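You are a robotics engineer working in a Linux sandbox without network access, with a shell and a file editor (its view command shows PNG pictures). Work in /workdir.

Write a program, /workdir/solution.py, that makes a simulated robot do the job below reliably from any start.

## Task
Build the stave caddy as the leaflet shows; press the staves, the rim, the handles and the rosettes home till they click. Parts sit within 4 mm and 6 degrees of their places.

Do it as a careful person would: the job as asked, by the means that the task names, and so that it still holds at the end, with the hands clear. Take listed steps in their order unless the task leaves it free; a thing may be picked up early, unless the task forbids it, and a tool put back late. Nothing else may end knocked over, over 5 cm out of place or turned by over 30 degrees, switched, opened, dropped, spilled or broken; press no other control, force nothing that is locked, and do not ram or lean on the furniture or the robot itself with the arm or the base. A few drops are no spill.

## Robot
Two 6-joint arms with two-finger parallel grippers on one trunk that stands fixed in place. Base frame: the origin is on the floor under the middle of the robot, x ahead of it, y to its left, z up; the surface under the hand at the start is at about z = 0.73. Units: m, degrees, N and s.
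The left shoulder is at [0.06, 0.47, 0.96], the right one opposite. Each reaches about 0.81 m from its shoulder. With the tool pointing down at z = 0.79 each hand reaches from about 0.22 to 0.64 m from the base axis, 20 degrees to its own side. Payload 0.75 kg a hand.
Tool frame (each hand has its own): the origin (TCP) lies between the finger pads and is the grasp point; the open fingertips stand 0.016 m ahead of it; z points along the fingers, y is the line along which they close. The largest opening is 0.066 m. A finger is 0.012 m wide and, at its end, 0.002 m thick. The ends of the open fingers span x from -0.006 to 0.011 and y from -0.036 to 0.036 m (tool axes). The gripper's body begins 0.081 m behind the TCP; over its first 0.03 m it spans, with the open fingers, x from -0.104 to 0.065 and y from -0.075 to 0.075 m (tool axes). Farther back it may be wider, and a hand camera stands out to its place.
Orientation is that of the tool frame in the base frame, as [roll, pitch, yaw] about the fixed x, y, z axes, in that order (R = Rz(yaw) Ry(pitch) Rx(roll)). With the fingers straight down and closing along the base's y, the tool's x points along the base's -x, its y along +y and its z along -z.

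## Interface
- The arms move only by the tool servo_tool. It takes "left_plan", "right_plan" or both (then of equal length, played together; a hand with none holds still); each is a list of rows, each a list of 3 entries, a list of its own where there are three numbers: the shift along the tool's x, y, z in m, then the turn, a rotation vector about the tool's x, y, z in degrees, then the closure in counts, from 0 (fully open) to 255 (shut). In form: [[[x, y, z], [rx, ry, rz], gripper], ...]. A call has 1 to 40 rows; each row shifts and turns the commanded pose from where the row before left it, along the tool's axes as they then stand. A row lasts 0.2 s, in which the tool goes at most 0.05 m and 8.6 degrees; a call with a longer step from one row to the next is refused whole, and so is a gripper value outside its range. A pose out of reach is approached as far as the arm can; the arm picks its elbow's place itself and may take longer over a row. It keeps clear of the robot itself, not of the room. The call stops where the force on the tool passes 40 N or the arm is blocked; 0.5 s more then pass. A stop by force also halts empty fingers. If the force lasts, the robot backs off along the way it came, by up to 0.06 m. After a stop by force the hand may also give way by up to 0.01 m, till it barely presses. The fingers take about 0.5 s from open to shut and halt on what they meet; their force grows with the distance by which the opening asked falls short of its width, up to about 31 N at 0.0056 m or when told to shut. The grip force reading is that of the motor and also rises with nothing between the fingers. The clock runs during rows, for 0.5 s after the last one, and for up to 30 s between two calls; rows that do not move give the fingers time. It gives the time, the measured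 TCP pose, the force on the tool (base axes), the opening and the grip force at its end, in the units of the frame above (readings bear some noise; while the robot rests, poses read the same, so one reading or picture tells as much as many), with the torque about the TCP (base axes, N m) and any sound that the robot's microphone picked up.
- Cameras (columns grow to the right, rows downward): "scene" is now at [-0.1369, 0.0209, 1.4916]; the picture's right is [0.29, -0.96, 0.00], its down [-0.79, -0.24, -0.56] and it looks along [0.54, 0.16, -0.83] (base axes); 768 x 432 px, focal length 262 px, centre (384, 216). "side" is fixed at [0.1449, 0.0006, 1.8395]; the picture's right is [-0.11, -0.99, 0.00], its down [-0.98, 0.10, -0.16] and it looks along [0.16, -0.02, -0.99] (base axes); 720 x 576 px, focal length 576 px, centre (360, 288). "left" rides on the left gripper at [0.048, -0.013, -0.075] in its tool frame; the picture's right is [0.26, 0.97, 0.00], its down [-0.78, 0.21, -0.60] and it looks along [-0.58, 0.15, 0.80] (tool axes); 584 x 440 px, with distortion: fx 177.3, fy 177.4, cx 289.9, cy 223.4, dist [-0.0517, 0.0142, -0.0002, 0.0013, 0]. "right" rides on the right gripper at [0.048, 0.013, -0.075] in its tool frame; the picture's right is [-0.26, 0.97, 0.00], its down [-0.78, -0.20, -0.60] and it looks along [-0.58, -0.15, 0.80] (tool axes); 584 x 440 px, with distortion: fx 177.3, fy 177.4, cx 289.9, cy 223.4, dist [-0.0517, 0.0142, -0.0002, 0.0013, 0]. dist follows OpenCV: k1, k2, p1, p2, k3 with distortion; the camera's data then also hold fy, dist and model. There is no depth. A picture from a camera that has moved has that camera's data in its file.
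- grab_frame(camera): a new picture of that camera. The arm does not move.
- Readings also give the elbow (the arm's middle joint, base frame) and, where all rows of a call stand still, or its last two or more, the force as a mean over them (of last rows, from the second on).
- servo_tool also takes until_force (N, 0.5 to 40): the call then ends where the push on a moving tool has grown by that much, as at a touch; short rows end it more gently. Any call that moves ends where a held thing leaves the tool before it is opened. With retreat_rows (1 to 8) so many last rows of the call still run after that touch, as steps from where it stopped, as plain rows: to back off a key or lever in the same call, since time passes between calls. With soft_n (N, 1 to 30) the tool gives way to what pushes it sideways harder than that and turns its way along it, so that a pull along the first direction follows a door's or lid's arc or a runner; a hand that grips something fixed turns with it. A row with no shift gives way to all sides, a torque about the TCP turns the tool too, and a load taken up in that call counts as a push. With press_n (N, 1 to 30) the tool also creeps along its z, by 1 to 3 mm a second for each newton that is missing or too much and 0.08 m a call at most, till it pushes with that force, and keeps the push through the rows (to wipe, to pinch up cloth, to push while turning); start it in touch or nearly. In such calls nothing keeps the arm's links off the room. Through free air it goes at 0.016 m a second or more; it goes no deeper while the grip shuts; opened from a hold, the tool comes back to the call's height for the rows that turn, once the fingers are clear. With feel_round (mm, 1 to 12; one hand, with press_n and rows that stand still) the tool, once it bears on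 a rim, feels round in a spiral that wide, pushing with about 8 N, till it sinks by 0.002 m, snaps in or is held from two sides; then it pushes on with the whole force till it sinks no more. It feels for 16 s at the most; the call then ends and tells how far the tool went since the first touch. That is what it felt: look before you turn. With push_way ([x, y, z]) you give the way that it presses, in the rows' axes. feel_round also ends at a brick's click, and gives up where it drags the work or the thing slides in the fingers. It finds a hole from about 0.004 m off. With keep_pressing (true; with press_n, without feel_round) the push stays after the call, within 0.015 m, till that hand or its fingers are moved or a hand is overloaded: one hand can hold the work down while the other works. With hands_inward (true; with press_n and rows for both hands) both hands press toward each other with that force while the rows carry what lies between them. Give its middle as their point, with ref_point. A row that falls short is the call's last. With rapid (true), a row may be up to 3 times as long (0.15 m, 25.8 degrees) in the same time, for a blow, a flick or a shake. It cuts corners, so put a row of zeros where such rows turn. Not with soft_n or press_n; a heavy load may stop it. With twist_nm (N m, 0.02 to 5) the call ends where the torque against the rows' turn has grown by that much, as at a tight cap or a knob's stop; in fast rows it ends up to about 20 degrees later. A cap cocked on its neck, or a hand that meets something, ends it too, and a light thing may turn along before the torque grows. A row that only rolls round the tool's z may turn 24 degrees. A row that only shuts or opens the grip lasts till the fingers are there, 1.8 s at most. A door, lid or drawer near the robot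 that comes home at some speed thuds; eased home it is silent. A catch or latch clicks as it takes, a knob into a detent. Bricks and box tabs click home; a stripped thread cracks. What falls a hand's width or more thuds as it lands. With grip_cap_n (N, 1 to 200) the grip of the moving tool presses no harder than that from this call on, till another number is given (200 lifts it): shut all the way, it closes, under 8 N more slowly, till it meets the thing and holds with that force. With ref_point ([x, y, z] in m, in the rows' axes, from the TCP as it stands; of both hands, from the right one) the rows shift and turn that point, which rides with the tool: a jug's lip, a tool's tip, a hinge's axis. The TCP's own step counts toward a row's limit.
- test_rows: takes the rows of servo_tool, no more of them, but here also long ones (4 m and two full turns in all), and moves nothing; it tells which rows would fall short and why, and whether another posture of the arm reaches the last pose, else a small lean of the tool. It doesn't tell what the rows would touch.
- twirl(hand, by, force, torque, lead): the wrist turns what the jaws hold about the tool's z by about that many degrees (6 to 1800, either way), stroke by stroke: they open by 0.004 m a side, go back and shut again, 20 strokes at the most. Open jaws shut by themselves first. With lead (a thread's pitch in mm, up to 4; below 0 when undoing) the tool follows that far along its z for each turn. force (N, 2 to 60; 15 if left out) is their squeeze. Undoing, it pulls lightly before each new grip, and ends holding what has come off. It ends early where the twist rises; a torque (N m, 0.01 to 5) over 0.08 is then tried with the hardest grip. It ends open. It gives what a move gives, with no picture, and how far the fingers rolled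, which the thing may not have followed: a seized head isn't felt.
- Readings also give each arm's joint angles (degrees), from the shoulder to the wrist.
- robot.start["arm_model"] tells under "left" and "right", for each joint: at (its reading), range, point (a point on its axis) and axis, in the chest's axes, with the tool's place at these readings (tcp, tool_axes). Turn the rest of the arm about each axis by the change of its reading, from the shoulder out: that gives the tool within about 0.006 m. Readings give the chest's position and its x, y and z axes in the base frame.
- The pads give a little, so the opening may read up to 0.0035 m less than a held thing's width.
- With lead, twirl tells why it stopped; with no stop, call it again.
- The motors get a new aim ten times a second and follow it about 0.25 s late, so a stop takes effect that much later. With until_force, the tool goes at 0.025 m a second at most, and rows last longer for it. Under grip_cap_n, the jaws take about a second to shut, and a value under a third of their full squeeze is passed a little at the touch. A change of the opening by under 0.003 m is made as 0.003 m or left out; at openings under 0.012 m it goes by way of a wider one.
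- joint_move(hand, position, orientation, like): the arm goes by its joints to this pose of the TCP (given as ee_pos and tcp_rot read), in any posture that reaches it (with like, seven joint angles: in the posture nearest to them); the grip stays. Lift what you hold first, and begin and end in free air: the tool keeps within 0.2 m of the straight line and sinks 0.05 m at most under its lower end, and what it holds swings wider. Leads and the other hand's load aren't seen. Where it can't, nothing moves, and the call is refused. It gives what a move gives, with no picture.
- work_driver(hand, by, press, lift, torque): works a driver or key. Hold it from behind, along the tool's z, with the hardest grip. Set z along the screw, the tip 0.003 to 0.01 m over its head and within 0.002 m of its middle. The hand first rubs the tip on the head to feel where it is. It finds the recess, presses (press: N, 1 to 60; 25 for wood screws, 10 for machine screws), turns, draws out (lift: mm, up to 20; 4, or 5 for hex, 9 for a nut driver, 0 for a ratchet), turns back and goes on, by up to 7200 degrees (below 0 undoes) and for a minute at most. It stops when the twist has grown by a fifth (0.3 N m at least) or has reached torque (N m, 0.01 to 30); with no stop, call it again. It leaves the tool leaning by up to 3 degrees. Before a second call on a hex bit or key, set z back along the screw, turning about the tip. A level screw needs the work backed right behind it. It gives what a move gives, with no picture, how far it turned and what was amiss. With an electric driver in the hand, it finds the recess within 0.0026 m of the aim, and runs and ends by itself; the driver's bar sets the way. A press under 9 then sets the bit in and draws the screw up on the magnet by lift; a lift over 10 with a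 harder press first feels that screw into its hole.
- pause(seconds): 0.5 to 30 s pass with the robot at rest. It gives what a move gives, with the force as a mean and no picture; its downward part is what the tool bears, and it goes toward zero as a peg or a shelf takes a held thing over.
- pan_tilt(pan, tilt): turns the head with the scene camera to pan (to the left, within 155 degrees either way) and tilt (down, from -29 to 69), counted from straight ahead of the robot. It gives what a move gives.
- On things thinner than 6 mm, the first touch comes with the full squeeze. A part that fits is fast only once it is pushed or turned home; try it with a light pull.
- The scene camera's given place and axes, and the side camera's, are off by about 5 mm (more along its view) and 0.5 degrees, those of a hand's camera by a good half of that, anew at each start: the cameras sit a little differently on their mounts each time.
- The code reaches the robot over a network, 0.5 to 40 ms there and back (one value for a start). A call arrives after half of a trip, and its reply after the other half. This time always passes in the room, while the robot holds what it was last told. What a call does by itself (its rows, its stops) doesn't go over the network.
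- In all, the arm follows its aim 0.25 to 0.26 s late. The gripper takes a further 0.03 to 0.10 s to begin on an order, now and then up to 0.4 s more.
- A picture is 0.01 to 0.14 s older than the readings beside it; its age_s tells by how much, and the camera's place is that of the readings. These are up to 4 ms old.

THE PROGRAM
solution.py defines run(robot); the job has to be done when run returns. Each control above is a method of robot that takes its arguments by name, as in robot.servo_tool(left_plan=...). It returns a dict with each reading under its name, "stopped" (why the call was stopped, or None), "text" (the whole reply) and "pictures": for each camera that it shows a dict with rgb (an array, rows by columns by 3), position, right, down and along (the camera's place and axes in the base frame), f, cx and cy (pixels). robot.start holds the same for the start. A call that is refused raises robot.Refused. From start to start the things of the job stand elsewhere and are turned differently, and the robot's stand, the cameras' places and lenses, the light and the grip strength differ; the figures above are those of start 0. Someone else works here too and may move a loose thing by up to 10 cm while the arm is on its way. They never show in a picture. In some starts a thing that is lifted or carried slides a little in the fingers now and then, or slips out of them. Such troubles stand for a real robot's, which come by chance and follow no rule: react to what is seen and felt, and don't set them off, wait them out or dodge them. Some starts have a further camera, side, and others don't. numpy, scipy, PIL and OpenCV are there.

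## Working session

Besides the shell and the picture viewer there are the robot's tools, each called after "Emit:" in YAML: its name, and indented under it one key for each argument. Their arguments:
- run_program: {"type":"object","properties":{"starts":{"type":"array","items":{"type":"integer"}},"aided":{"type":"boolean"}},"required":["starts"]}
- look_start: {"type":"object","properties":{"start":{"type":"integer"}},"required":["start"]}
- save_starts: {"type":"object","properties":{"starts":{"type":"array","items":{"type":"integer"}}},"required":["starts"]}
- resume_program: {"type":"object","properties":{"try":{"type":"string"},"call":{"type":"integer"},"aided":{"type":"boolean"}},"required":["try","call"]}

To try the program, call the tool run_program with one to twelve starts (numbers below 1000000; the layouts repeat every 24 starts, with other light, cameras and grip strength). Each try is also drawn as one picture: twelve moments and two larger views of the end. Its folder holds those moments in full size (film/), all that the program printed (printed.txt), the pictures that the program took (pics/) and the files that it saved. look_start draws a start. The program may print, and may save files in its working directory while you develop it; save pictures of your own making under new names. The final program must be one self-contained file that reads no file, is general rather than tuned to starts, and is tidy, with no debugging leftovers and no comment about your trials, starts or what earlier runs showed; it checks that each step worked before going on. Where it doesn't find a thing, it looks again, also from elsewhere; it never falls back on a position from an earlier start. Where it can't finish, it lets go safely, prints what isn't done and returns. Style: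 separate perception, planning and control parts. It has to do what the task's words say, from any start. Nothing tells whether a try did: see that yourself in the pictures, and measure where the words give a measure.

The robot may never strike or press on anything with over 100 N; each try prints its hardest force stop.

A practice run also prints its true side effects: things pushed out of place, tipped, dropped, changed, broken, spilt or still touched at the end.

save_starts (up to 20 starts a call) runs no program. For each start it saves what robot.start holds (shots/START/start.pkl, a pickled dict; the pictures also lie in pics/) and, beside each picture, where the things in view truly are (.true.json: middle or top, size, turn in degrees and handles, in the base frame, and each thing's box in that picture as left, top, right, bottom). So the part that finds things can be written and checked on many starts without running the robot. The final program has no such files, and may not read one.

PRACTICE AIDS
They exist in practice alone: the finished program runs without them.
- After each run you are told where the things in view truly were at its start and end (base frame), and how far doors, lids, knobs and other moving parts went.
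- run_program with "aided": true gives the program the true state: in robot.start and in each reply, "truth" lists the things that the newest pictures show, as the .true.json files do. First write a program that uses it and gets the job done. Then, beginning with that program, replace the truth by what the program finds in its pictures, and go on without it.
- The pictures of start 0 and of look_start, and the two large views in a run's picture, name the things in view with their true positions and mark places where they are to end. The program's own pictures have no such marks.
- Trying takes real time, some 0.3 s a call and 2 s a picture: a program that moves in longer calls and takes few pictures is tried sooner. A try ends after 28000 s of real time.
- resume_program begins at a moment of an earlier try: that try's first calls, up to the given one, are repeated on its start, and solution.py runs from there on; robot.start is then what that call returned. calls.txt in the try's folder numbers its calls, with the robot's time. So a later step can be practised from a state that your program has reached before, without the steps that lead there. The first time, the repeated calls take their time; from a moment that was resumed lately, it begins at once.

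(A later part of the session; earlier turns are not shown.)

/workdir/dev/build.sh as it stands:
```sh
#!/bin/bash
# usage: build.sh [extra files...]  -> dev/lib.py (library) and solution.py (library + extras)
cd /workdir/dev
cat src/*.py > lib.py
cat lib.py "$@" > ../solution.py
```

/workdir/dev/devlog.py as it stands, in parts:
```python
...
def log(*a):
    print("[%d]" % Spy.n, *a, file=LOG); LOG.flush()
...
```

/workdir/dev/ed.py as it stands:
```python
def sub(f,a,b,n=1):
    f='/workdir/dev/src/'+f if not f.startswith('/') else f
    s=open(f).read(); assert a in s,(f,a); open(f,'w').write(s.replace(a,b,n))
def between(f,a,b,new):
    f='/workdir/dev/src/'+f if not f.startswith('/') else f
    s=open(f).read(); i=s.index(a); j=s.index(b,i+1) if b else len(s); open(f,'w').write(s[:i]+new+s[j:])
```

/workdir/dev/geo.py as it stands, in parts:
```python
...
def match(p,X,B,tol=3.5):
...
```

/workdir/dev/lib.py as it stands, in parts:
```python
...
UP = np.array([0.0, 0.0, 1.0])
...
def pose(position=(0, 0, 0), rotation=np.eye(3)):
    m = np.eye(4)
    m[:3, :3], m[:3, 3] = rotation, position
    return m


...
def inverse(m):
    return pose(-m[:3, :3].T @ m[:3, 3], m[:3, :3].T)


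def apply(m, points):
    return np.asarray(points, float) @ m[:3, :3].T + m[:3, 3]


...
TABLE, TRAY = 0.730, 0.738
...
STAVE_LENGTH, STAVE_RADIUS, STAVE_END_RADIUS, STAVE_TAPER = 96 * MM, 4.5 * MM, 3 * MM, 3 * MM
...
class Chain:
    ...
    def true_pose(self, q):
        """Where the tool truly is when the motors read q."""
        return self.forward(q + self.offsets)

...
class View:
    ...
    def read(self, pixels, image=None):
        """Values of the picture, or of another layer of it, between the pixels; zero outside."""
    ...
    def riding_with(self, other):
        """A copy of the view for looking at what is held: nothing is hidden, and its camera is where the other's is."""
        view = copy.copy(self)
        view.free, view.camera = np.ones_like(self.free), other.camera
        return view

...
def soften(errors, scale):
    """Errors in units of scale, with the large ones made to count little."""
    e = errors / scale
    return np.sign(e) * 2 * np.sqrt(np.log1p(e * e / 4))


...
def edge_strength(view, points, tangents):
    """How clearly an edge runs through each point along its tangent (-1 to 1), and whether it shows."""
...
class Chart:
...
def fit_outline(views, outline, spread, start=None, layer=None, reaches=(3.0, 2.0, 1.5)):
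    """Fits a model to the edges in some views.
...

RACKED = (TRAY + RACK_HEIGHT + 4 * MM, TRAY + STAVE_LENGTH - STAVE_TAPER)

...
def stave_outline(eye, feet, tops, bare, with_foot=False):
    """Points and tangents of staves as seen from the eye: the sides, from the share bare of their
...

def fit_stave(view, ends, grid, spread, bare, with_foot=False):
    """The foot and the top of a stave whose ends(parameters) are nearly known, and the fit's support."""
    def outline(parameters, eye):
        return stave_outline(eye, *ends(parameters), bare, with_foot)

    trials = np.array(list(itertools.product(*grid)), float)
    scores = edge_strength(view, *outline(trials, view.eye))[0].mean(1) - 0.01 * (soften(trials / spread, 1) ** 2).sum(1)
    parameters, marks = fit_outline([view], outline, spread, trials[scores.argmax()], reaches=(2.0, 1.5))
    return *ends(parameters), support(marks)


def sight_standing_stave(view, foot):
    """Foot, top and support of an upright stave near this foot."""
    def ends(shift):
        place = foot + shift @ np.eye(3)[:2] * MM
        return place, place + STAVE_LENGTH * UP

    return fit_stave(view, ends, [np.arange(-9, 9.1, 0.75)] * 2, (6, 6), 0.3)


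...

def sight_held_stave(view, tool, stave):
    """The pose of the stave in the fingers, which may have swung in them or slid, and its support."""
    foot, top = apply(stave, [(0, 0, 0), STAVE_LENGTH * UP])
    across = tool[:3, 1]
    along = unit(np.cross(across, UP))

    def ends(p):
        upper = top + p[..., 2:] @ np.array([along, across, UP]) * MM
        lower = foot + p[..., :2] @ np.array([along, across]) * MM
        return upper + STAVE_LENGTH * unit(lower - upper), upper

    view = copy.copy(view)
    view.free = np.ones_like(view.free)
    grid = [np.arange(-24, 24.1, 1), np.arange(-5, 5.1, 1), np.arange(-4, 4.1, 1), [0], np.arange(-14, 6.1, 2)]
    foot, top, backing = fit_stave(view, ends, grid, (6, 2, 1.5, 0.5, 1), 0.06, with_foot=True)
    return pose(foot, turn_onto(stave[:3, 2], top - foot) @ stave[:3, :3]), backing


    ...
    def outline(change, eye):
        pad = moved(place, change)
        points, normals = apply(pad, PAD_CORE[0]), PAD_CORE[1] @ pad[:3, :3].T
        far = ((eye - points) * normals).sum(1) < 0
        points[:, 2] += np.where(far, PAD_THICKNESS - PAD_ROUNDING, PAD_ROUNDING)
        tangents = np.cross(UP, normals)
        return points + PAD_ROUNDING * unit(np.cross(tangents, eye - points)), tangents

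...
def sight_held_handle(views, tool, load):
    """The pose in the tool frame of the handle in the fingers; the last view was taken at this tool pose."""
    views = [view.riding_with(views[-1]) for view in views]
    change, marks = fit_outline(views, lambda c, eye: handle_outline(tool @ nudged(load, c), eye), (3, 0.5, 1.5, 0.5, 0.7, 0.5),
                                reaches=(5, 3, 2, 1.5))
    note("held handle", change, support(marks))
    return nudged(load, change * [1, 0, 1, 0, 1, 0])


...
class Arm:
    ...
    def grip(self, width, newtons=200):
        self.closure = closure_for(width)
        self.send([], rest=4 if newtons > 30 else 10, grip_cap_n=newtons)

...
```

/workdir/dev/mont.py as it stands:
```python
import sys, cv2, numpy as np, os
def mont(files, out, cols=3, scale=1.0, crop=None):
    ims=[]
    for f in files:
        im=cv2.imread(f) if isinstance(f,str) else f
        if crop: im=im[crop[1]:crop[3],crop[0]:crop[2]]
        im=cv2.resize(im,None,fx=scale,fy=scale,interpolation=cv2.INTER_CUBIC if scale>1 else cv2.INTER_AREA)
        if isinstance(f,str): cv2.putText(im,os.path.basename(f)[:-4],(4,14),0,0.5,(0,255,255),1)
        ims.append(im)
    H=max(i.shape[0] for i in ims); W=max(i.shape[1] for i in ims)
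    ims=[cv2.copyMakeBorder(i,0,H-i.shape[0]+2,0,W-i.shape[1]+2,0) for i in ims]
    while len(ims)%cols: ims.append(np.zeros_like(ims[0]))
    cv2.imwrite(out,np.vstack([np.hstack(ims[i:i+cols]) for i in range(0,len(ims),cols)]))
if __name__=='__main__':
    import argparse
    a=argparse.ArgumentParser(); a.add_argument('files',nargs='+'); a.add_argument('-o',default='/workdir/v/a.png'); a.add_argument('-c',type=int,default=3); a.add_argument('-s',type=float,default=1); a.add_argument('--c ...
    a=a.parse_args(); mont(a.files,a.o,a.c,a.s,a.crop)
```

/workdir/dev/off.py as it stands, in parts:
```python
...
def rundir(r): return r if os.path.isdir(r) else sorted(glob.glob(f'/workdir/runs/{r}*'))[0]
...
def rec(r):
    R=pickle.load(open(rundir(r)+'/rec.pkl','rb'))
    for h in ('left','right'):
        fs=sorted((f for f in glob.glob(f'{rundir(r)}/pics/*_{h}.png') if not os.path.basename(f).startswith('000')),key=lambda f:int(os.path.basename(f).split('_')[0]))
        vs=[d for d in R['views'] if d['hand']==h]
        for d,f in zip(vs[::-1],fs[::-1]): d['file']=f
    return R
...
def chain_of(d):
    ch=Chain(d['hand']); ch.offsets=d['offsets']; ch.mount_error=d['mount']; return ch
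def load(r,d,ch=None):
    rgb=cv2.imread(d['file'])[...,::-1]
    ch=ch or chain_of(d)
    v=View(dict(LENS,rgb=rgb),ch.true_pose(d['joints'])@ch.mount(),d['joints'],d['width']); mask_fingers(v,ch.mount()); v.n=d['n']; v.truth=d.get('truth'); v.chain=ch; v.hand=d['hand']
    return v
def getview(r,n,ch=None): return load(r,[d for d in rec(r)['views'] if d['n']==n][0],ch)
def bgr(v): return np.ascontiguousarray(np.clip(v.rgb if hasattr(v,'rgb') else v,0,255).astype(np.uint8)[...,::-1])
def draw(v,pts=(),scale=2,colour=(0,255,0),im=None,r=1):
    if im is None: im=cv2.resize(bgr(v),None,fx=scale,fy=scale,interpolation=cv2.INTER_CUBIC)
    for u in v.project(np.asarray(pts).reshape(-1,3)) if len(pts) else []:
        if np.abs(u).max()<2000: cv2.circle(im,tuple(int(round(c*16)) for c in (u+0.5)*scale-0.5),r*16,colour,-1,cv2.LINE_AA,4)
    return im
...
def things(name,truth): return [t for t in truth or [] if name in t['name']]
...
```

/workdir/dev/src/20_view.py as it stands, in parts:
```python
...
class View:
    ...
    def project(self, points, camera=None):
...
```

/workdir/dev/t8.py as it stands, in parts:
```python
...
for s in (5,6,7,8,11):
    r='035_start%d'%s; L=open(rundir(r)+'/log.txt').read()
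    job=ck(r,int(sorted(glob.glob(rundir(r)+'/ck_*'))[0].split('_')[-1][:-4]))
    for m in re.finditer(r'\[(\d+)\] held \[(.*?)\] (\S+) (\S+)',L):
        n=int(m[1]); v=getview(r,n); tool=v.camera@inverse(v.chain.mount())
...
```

View /workdir/v/a.png

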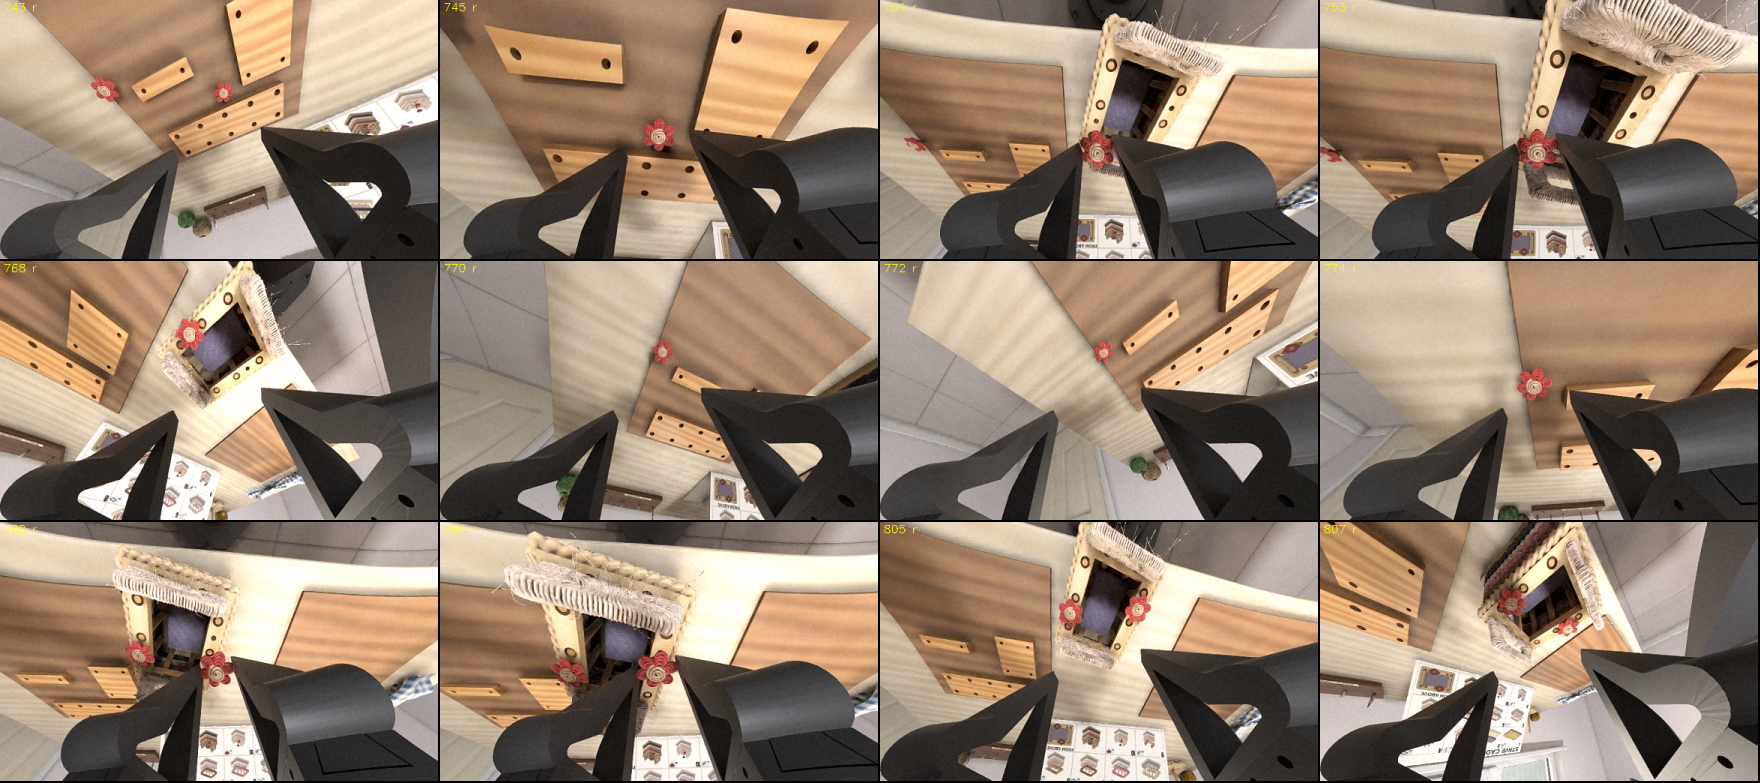

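```bash
cd /workdir/dev; python - <<'E'
from ed import *
sub('42_staves.py','def fit_stave(view, ends','def fit_stave(views, ends')
sub('42_staves.py','''    scores = edge_strength(view, *outline(trials, view.eye))[0].mean(1) - 0.01 * (soften(trials / spread, 1) ** 2).sum(1)
    parameters, marks = fit_outline([view], outline''','''    scores = np.mean([edge_strength(view, *outline(trials, view.eye))[0].mean(1) for view in views], 0)
    scores -= 0.01 * (soften(trials / spread, 1) ** 2).sum(1)
    parameters, marks = fit_outline(views, outline''')
sub('42_staves.py','fit_stave(view, ends, [','fit_stave([view], ends, [',2)
sub('42_staves.py','def sight_held_stave(view, tool, stave):','def sight_held_stave(views, tool, stave):')
sub('42_staves.py','''    view = copy.copy(view)
    view.free = np.ones_like(view.free)
''','''    views = [view.riding_with(views[-1]) for view in views]
''')
sub('42_staves.py','fit_stave(view, ends, grid, (6, 2, 1.5, 0.5, 1)','fit_stave(views, ends, grid, HS')
sub('42_staves.py','RACKED =','HS = (6, 2, 1.5, 0.5, 1)\nRACKED =')
E
./build.sh; cat > s1.py <<'E'
from off import *
import lib,re,sys
cases=[]
for st in (5,6,7,8,11):
    r='035_start%d'%st; R=rec(r); L=open(rundir(r)+'/log.txt').read().split('\n')
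    sends={n[1]:n for n in R['notes'] if n[0]=='send'}; V={d['n']:d for d in R['views']}; ns=sorted(V)
    for i,l in enumerate(L):
        m=re.match(r'\[(\d+)\] held \[',l)
        if not m: continue
        n=int(m.group(1)); d=V[n]; ch=chain_of(d)
        # pick
        k=[x for x in L[:i] if '] racked [' in x][-1]; nr=int(re.match(r'\[(\d+)\]',k).group(1))
        g=[c for c in R['calls'] if c[0]>nr and c[2].get('grip_cap_n')][0][0]
        T=ch.true_pose(sends[g][5]); vr=load(r,V[nr])
        tt=min(things('stave',vr.truth),key=lambda t:np.linalg.norm(np.array(t['centre'][:2])-T[:2,3]))
        seen,_,_=sight_standing_stave(vr,np.array([*tt['centre'][:2],TRAY]))
        cases.append((st,n,ns[ns.index(n)-1],inverse(T)@pose(seen)))
pickle.dump(cases,open('s1.pkl','wb'))
ims=[]
for st,n,n0,ld in cases:
    r='035_start%d'%st; v=getview(r,n); v0=getview(r,n0); T=v.chain.true_pose(v.joints); out=[]
    for vs,hs in (([v],(6,2,1.5,.5,1)),([v0,v],(6,2,1.5,.5,1)),([v0,v],(6,2,1.5,.5,0.3))):
        lib.HS=hs; S,b=sight_held_stave(vs,T,T@ld); out+=[(S-T@ld)[:3,3]*1000,round(float(b),2)]
    print(st,n,*out)
E
python s1.py
```

```text
5 118 [ 2.18  2.06 -0.71] 0.87 [ 2.17  2.13 -0.69] 0.93 [ 2.03  1.99 -0.25] 0.91
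5 146 [ 0.54  2.64 -0.58] 0.84 [ 0.49  2.67 -0.52] 0.83 [ 0.44  2.54 -0.17] 0.82
5 185 [ 0.65  1.54 -0.85] 0.73 [ 0.49  1.52 -0.8 ] 0.83 [ 0.33  1.4  -0.33] 0.85
5 228 [ 0.77  1.04 -0.96] 0.85 [ 0.84  1.33 -1.48] 0.85 [ 0.69  1.15 -0.87] 0.85
5 272 [-1.61 -2.05 -1.56] 0.84 [-1.57 -1.57 -2.34] 0.84 [-1.64 -1.73 -1.92] 0.83
5 298 [ 1.4  -0.01 -0.08] 0.9 [1.39 0.1  0.04] 0.83 [ 1.39  0.16 -0.06] 0.83
5 322 [ 0.71 -0.25 -0.72] 0.86 [ 0.61 -0.11 -0.82] 0.88 [ 0.55 -0.25 -0.53] 0.88
5 346 [-0.9   0.57  0.18] 0.75 [-0.65  0.73 -0.08] 0.75 [-0.64  0.63 -0.06] 0.76
5 390 [ 0.42  0.92 -0.48] 0.83 [ 0.34  1.14 -0.41] 0.81 [ 0.27  1.06 -0.12] 0.84
5 432 [0.92 0.13 0.17] 0.8 [ 1.01  0.44 -0.47] 0.82 [ 0.94  0.35 -0.18] 0.82
5 476 [ 0.64  2.44 -1.04] 0.82 [ 0.59  2.54 -1.32] 0.79 [ 0.48  2.34 -0.72] 0.78
6 122 [ 2.28  2.22 -0.64] 0.61 [ 2.5   2.76 -1.32] 0.64 [ 2.22  2.46 -0.28] 0.64
6 145 [-0.06  2.4  -1.06] 0.61 [ 0.11  2.67 -1.9 ] 0.69 [-0.08  2.09 -0.38] 0.67
6 187 [ 1.32  2.86 -0.95] 0.63 [ 1.55  3.07 -1.58] 0.67 [ 1.25  2.61 -0.29] 0.67
6 227 [ 1.03  1.35 -0.62] 0.67 [ 1.13  1.82 -1.51] 0.61 [ 0.86  1.45 -0.22] 0.61
6 249 [ 1.76  2.19 -1.17] 0.68 [ 1.74  2.44 -1.37] 0.6 [ 1.4   2.2  -0.29] 0.6
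6 290 [ 0.99  2.61 -1.9 ] 0.63 [ 1.15  3.13 -3.32] 0.6 [ 0.9   2.7  -2.08] 0.6
6 333 [ 3.66  3.28 -0.18] 0.61 [ 4.16  3.9  -1.78] 0.62 [ 3.7   3.52 -0.34] 0.62
7 109 [ 1.09  0.98 -1.56] 0.76 [ 1.05  1.19 -1.69] 0.79 [ 0.87  1.05 -1.07] 0.79
7 168 [ 0.11  0.69 -1.17] 0.78 [ 0.21  1.23 -2.31] 0.83 [ 0.03  0.92 -1.3 ] 0.83
7 223 [-0.01  1.22 -0.08] 0.75 [ 0.23  1.26 -0.74] 0.73 [ 0.16  1.11 -0.18] 0.72
7 273 [ 0.51  2.62 -1.02] 0.74 [ 0.38  2.75 -1.23] 0.71 [ 0.2   2.51 -0.37] 0.71
7 300 [ 0.76  1.29 -0.01] 0.58 [ 0.79  1.51 -0.66] 0.65 [ 0.71  1.39 -0.25] 0.65
7 346 [ 0.92  0.58 -1.04] 0.72 [ 1.15  1.1  -1.93] 0.72 [ 0.89  0.81 -0.87] 0.73
7 389 [ 1.06  1.8  -1.58] 0.69 [ 0.9   2.04 -1.82] 0.73 [ 0.7   1.78 -0.96] 0.72
7 410 [ 0.71  1.13 -0.62] 0.74 [ 0.42  1.18 -0.75] 0.69 [ 0.33  1.03 -0.25] 0.66
7 456 [ 1.27  2.7  -1.23] 0.7 [ 1.45  3.03 -2.03] 0.68 [ 1.14  2.71 -0.83] 0.68
8 129 [ 5.59  6.73 -2.52] 0.71 [ 6.4   7.73 -5.71] 0.76 [ 6.02  7.32 -4.3 ] 0.73
8 178 [ 1.79  1.74 -4.2 ] 0.78 [ 1.86  1.91 -4.34] 0.8 [ 1.94  1.99 -4.71] 0.79
8 233 [5.15 5.7  3.43] 0.6 [5.68 6.3  1.64] 0.58 [6.11 6.74 0.19] 0.56
8 259 [-0.55 16.45  1.68] 0.4 [-0.59 16.09  2.01] 0.42 [-0.45 16.3   1.14] 0.48
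8 265 [-0.49 16.52  1.47] 0.4 [-0.19 15.92  1.94] 0.41 [-0.16 16.01  1.82] 0.41
8 271 [-0.53 16.63  1.17] 0.49 [-0.26 16.27  1.57] 0.42 [-0.27 16.26  1.51] 0.42
11 137 [1.46 0.14 0.82] 0.8 [ 1.73  0.65 -0.33] 0.78 [ 1.68  0.56 -0.06] 0.79
11 184 [-0.62  2.88 -1.14] 0.71 [-0.47  3.   -1.54] 0.73 [-0.55  2.8  -0.9 ] 0.72
11 213 [ 0.6   2.32 -4.03] 0.87 [ 0.44  2.12 -3.36] 0.91 [ 0.17  1.8  -2.28] 0.88
11 247 [ 0.12  1.89 -3.03] 0.84 [ 0.2   2.15 -3.43] 0.87 [-0.14  1.81 -2.3 ] 0.84
11 273 [ 2.77 10.26 -0.38] 0.44 [ 2.64 10.46 -0.39] 0.45 [ 2.37 10.19  0.55] 0.45
11 302 [-0.19  1.46 -1.78] 0.83 [-0.13  1.45 -1.86] 0.85 [-0.28  1.16 -1.13] 0.82
11 351 [ 0.97 -0.1  -1.48] 0.78 [ 1.06  0.01 -1.82] 0.84 [ 0.88 -0.21 -1.19] 0.85
11 402 [ 0.2   0.28 -1.23] 0.78 [ 0.36  0.82 -2.5 ] 0.9 [ 0.16  0.48 -1.55] 0.88
11 428 [ 1.12  1.67 -2.28] 0.84 [ 1.17  2.09 -2.89] 0.84 [ 1.14  1.97 -2.6 ] 0.84
11 477 [ 0.36  2.99 -1.43] 0.85 [ 0.45  3.2  -2.32] 0.81 [ 0.38  3.01 -1.82] 0.81
```

```bash
cd /workdir/dev; cat > s2.py <<'E'
from off import *
cases=pickle.load(open('s1.pkl','rb')); ims=[]
for st,n,n0,ld in cases:
    if (st,n) not in ((5,118),(8,129),(8,178),(8,233),(8,259),(11,213),(11,273),(6,333)): continue
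    r='035_start%d'%st; v=getview(r,n); v0=getview(r,n0); T=v.chain.true_pose(v.joints)
    S,b=sight_held_stave([v0,v],T,T@ld)
    im=draw(v,stave_outline(v.eye,*apply(S,[(0,0,0),STAVE_LENGTH*UP]),0.06,True)[0],scale=5)
    im=draw(v,stave_outline(v.eye,*apply(T@ld,[(0,0,0),STAVE_LENGTH*UP]),0.06,True)[0],scale=5,im=im,colour=(255,0,255))
    u=v.project(apply(T@ld,0.06*UP)).astype(int)*5
    im=im[u[1]-260:u[1]+260,u[0]-150:u[0]+150].copy(); cv2.putText(im,'%d %d'%(st,n),(4,20),0,0.7,(0,255,255),2); ims.append(im)
    print(st,n,'top in tool',apply(ld,STAVE_LENGTH*UP)*1000,apply(inverse(T)@S,STAVE_LENGTH*UP)*1000,'axis',ld[:3,2],(inverse(T)@S)[:3,2],v.width,v.chain.mount_error)
mont(ims,'/workdir/v/a.png',4,1.0)
E
python s2.py; grep -n "try\|press\|snap" /workdir/runs/035_start8/log.txt | cut -c1-150 | head -30
```

```text
5 118 top in tool [-0.43  0.37 -5.56] [-1.77 -0.37 -4.47] axis [-0.26 -0.   -0.97] [-0.24 -0.   -0.97] 0.0075 [-1.76 -0.53  0.69  0.05  0.14  0.11]
6 333 top in tool [ 2.82  0.56 -5.93] [-1.81 -0.57 -2.81] axis [-0.26 -0.   -0.97] [-0.26 -0.   -0.97] 0.0073 [ 1.58  4.66 -3.8   0.03 -0.1   0.33]
8 129 top in tool [ 5.05  0.65 -5.37] [-7.37 -1.42  4.07] axis [-0.26 -0.   -0.97] [-0.31 -0.01 -0.95] 0.0076 [-0.09 -0.65  0.66  0.33  0.41 -0.02]
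8 178 top in tool [-0.85 -0.36 -4.32] [-4.67 -0.92  1.24] axis [-0.26 -0.   -0.97] [-0.29 -0.   -0.96] 0.0074 [-0.09 -0.65  0.66  0.33  0.41 -0.02]
8 233 top in tool [ 4.53  1.86 -6.76] [ 1.88  1.47 -7.58] axis [-0.26 -0.   -0.97] [-0.2   0.02 -0.98] 0.0076 [-0.09 -0.65  0.66  0.33  0.41 -0.02]
8 259 top in tool [ 4.66 -1.64 -5.92] [ 7.93 -0.17 -6.8 ] axis [-0.26 -0.   -0.96] [-0.06 -0.01 -1.  ] 0.0074 [-0.09 -0.65  0.66  0.33  0.41 -0.02]
11 213 top in tool [-0.85 -0.92 -4.3 ] [-3.23 -0.58 -0.17] axis [-0.26  0.   -0.97] [-0.27 -0.   -0.96] 0.0075 [ 5.15  0.82 -0.68 -0.11 -0.18 -0.03]
11 273 top in tool [12.69 -3.11 -8.56] [13.03 -1.77 -7.64] axis [-0.26  0.   -0.97] [-0.15 -0.02 -0.99] 0.0075 [ 5.15  0.82 -0.68 -0.11 -0.18 -0.03]
26:[136] try 0 0 [-0.59 -1.26  0.45] [ 0.59 -1.   -3.99] [-0.3 -1.   4.8]
27:[142] try -2 0 [0.51 0.03 2.57] [-1.31 -3.66 -4.21] [-2.1 -2.6  4.1]
28:[144] press 4 [ 0.14 -1.18 -4.6 ] [2.2 5.3 0.1] 0
29:[145] press 7 [-0.03 -1.46 -4.55] [1.9 3.8 1.1] 0
30:[146] press 10 [ 0.17 -1.84 -4.24] [0.1 0.7 3.4] 0
31:[147] press 13 [-0.17 -2.22 -4.27] [-1.9 -1.6  3.7] 0
32:[148] press 16 [-0.05 -1.93 -4.25] [1.1 0.  7.3] 0
33:[149] press 19 [ 0.32 -1.56 -4.4 ] [-0.1 -0.8  9.5] 0
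34:[150] press 22 [ 0.54 -1.17 -4.48] [ 1.2  0.1 12.5] 0
35:[151] press 25 [ 0.53 -1.18 -4.39] [ 1.4  0.1 14.9] 0
38:[165] press 4 [ -0.43   0.93 -22.5 ] [-2.4 -5.6  0.8] 0
46:[185] try 0 0 [-0.63  0.06  1.53] [ 0.41  1.05 -5.06] [-0.5 -0.5  0.5]
47:[187] press 4 [ -0.89  -2.32 -12.  ] [-0.4 -1.3 -1.8] 0
48:[188] press 7 [  0.14  -1.58 -16.38] [-1.7 -1.8  5.9] 0
51:[199] press 4 [-2.09 -0.54  2.63] [-2.3 -4.5 -0.9] 0
52:[200] press 7 [-1.55  0.12  2.59] [0.8 0.7 0.3] 0
53:[201] press 10 [-0.85 -0.68  1.7 ] [-1.  -2.4  4.5] 0
54:[202]    >> heard: snap
55:[202] press 13 [-0.84 -0.38  0.8 ] [-1.1 -2.4 11.8] 1
63:[220] press 4 [ -0.05  -1.85 -23.32] [-2.  -4.4  0.6] 0
71:[240] try 0 0 [0.36 0.73 3.71] [ 0.25  0.98 -4.92] [1.  0.2 1.7]
72:[242] press 4 [ -1.08  -1.84 -14.56] [1.  0.2 3.7] 0
73:[243] press 7 [ -0.45  -0.79 -14.86] [-0.2 -2.4 10.5] 0
74:[244] press 10 [  0.01   0.27 -14.72] [ 0.  -1.3 12.1] 0
75:[245]    >> heard: snap
76:[245] press 13 [ -0.01  -0.33 -15.65] [ 0.8 -0.7 14.7] 1
91:    try: f(robot)
```

View /workdir/v/a.png

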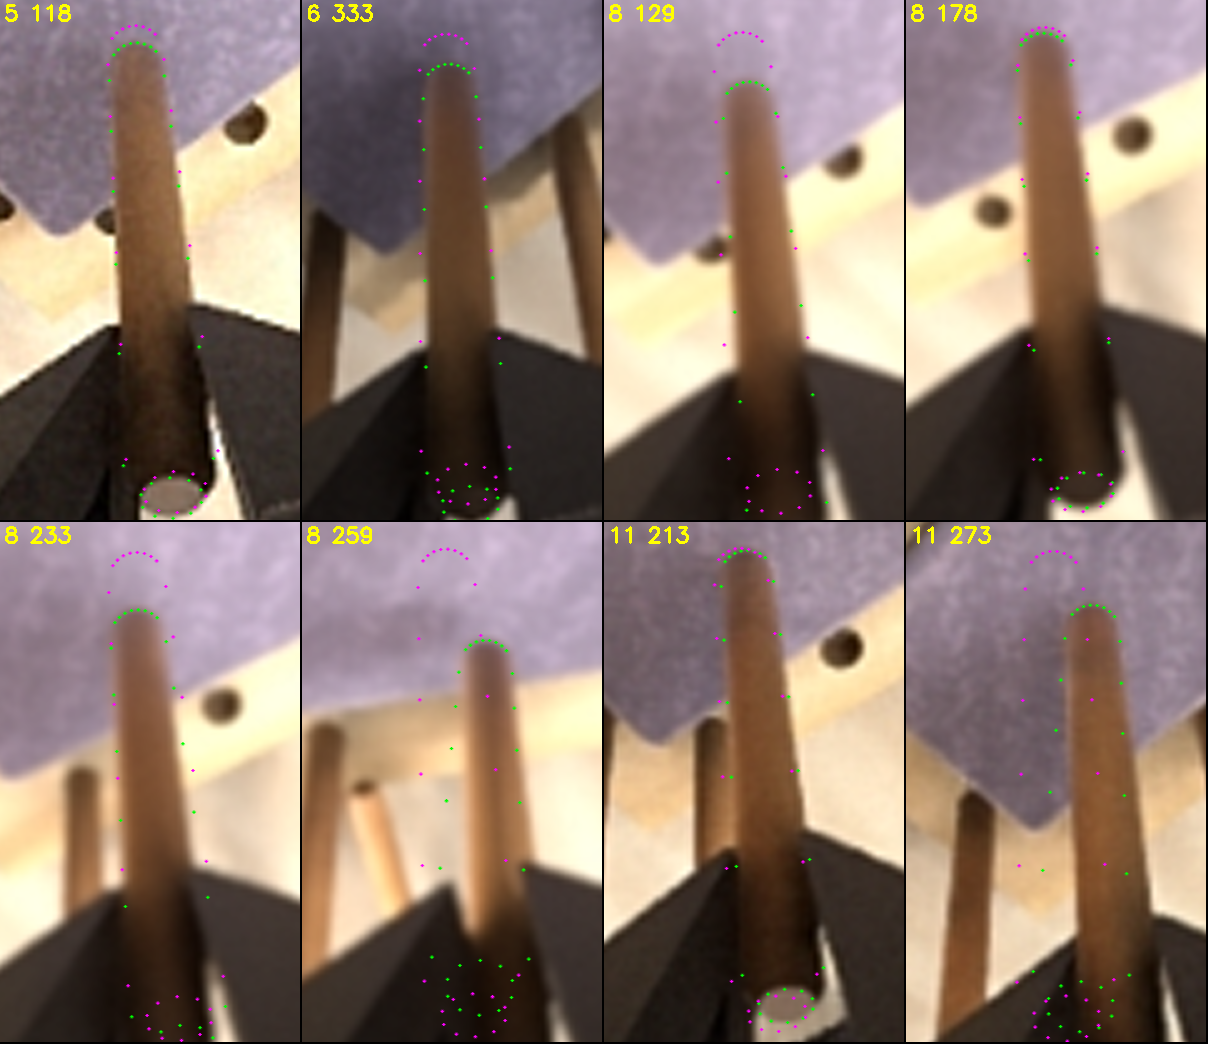

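```bash
cd /workdir/dev; sed -n '77,90p' /workdir/runs/035_start8/log.txt | cut -c1-170; grep -n "^\[2[5-8]" /workdir/runs/035_start11/log.txt | cut -c1-170 | head -24;  cat > s3.py <<'E'
from off import *
ims=[]
for st,ns in ((8,(251,257,259,265)),(11,(265,271,273))):
    r='035_start%d'%st; V=[d['n'] for d in rec(r)['views'] if ns[0]-6<=d['n']<=ns[-1]][-4:]
    for n in V:
        v=getview(r,n); im=cv2.resize(bgr(v)[90:330,190:400],None,fx=2.1,fy=2.1,interpolation=cv2.INTER_CUBIC); im=(255*(im/255)**0.6).astype(np.uint8)
        cv2.putText(im,'%d %d'%(st,n),(4,20),0,0.7,(0,255,255),2); ims.append(im)
mont(ims,'/workdir/v/a.png',4,1.0)
E
python s3.py
```

```text
[248] checkpoint stave
[248] stave 4 hole 4 0.88 15.0
[251] racked [-5.52 -8.11  0.  ] 0.572
[257] caddy [-0.86 -0.61] 0.242 [0.91] [0.74 0.85 1.   0.91 0.69 1.   1.   0.88 0.   1.  ]
[259] held [-2.66 11.32  0.17] 4.853 0.457
[259] TROUBLE the stave is not to be seen in the fingers
[263] caddy [ 0.19 -0.12] -0.034 [0.92] [0.84 0.56 1.   0.98 0.94 0.83 1.   1.   0.   1.  ]
[265] held [-2.93 10.73  1.33] 5.042 0.457
[265] TROUBLE the stave is not to be seen in the fingers
[269] caddy [-0.35  0.09] -0.033 [0.93] [0.84 0.8  1.   0.9  0.83 1.   1.   0.95 0.   1.  ]
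[271] held [-2.4  10.53  1.71] 5.586 0.49
[271] TROUBLE the stave is not to be seen in the fingers
[273] Traceback (most recent call last):
  File "solution.py", line 2143, in run
81:[254] try 0 0 [0.72 0.2  3.32] [ 0.42 -0.2  -5.38] [1.1 0.1 1.6]
82:[256] press 4 [  0.7    0.28 -11.75] [1.5 2.1 6.8] 0
83:[257] press 7 [  0.19   0.18 -11.85] [1.2 1.4 9.3] 0
84:[258] press 10 [ -0.36  -0.93 -12.1 ] [-0.1  1.2 11.3] 0
85:[259]    >> heard: snap
86:[259] press 13 [ -0.74  -1.34 -12.81] [ 1.4  3.  11.8] 1
87:[262] checkpoint stave
88:[262] stave 4 hole 5 1.0 15.0
89:[265] racked [ 5.76 -0.5   0.  ] 0.601
90:[271] caddy [-0.26 -1.17] 0.333 [0.97] [1.   1.   0.15 0.88 1.   1.   0.95 1.   1.   0.9 ]
91:[273] held [-2.61 -4.61 -0.28] 3.079 0.714
92:[273] caddy [0.12 0.9 ] 0.031 [0.98] [1.   1.   0.   0.87 1.   1.   1.   1.   1.   1.  ]
93:[280] try 0 0 [-0.2   1.32  3.99] [ 0.33 -0.42 -6.39] [ 0.1 -0.5  2.2]
94:[282] press 4 [ 0.8   0.08 -9.56] [ 1.1  3.8 -1.2] 0
95:[283] press 7 [ 0.04 -0.34 -9.8 ] [1.8 4.3 0.7] 0
96:[284] press 10 [-0.7  -1.95 -9.69] [-0.3  1.1  3. ] 0
97:[285] press 13 [-0.6  -1.95 -9.77] [0.1 1.3 4.8] 0
98:[286] press 16 [-0.6  -1.95 -9.87] [-0.6  0.5  7.2] 0
99:[287] press 19 [ -0.25  -1.05 -10.11] [-1.1  1.5 10.7] 0
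100:[288] press 22 [ -0.44  -1.35 -10.23] [-0.5 -0.6 11.8] 0
101:[289]    >> heard: snap
102:[289] press 25 [ -0.72  -1.36 -11.16] [-0.3  1.5 14. ] 1
```

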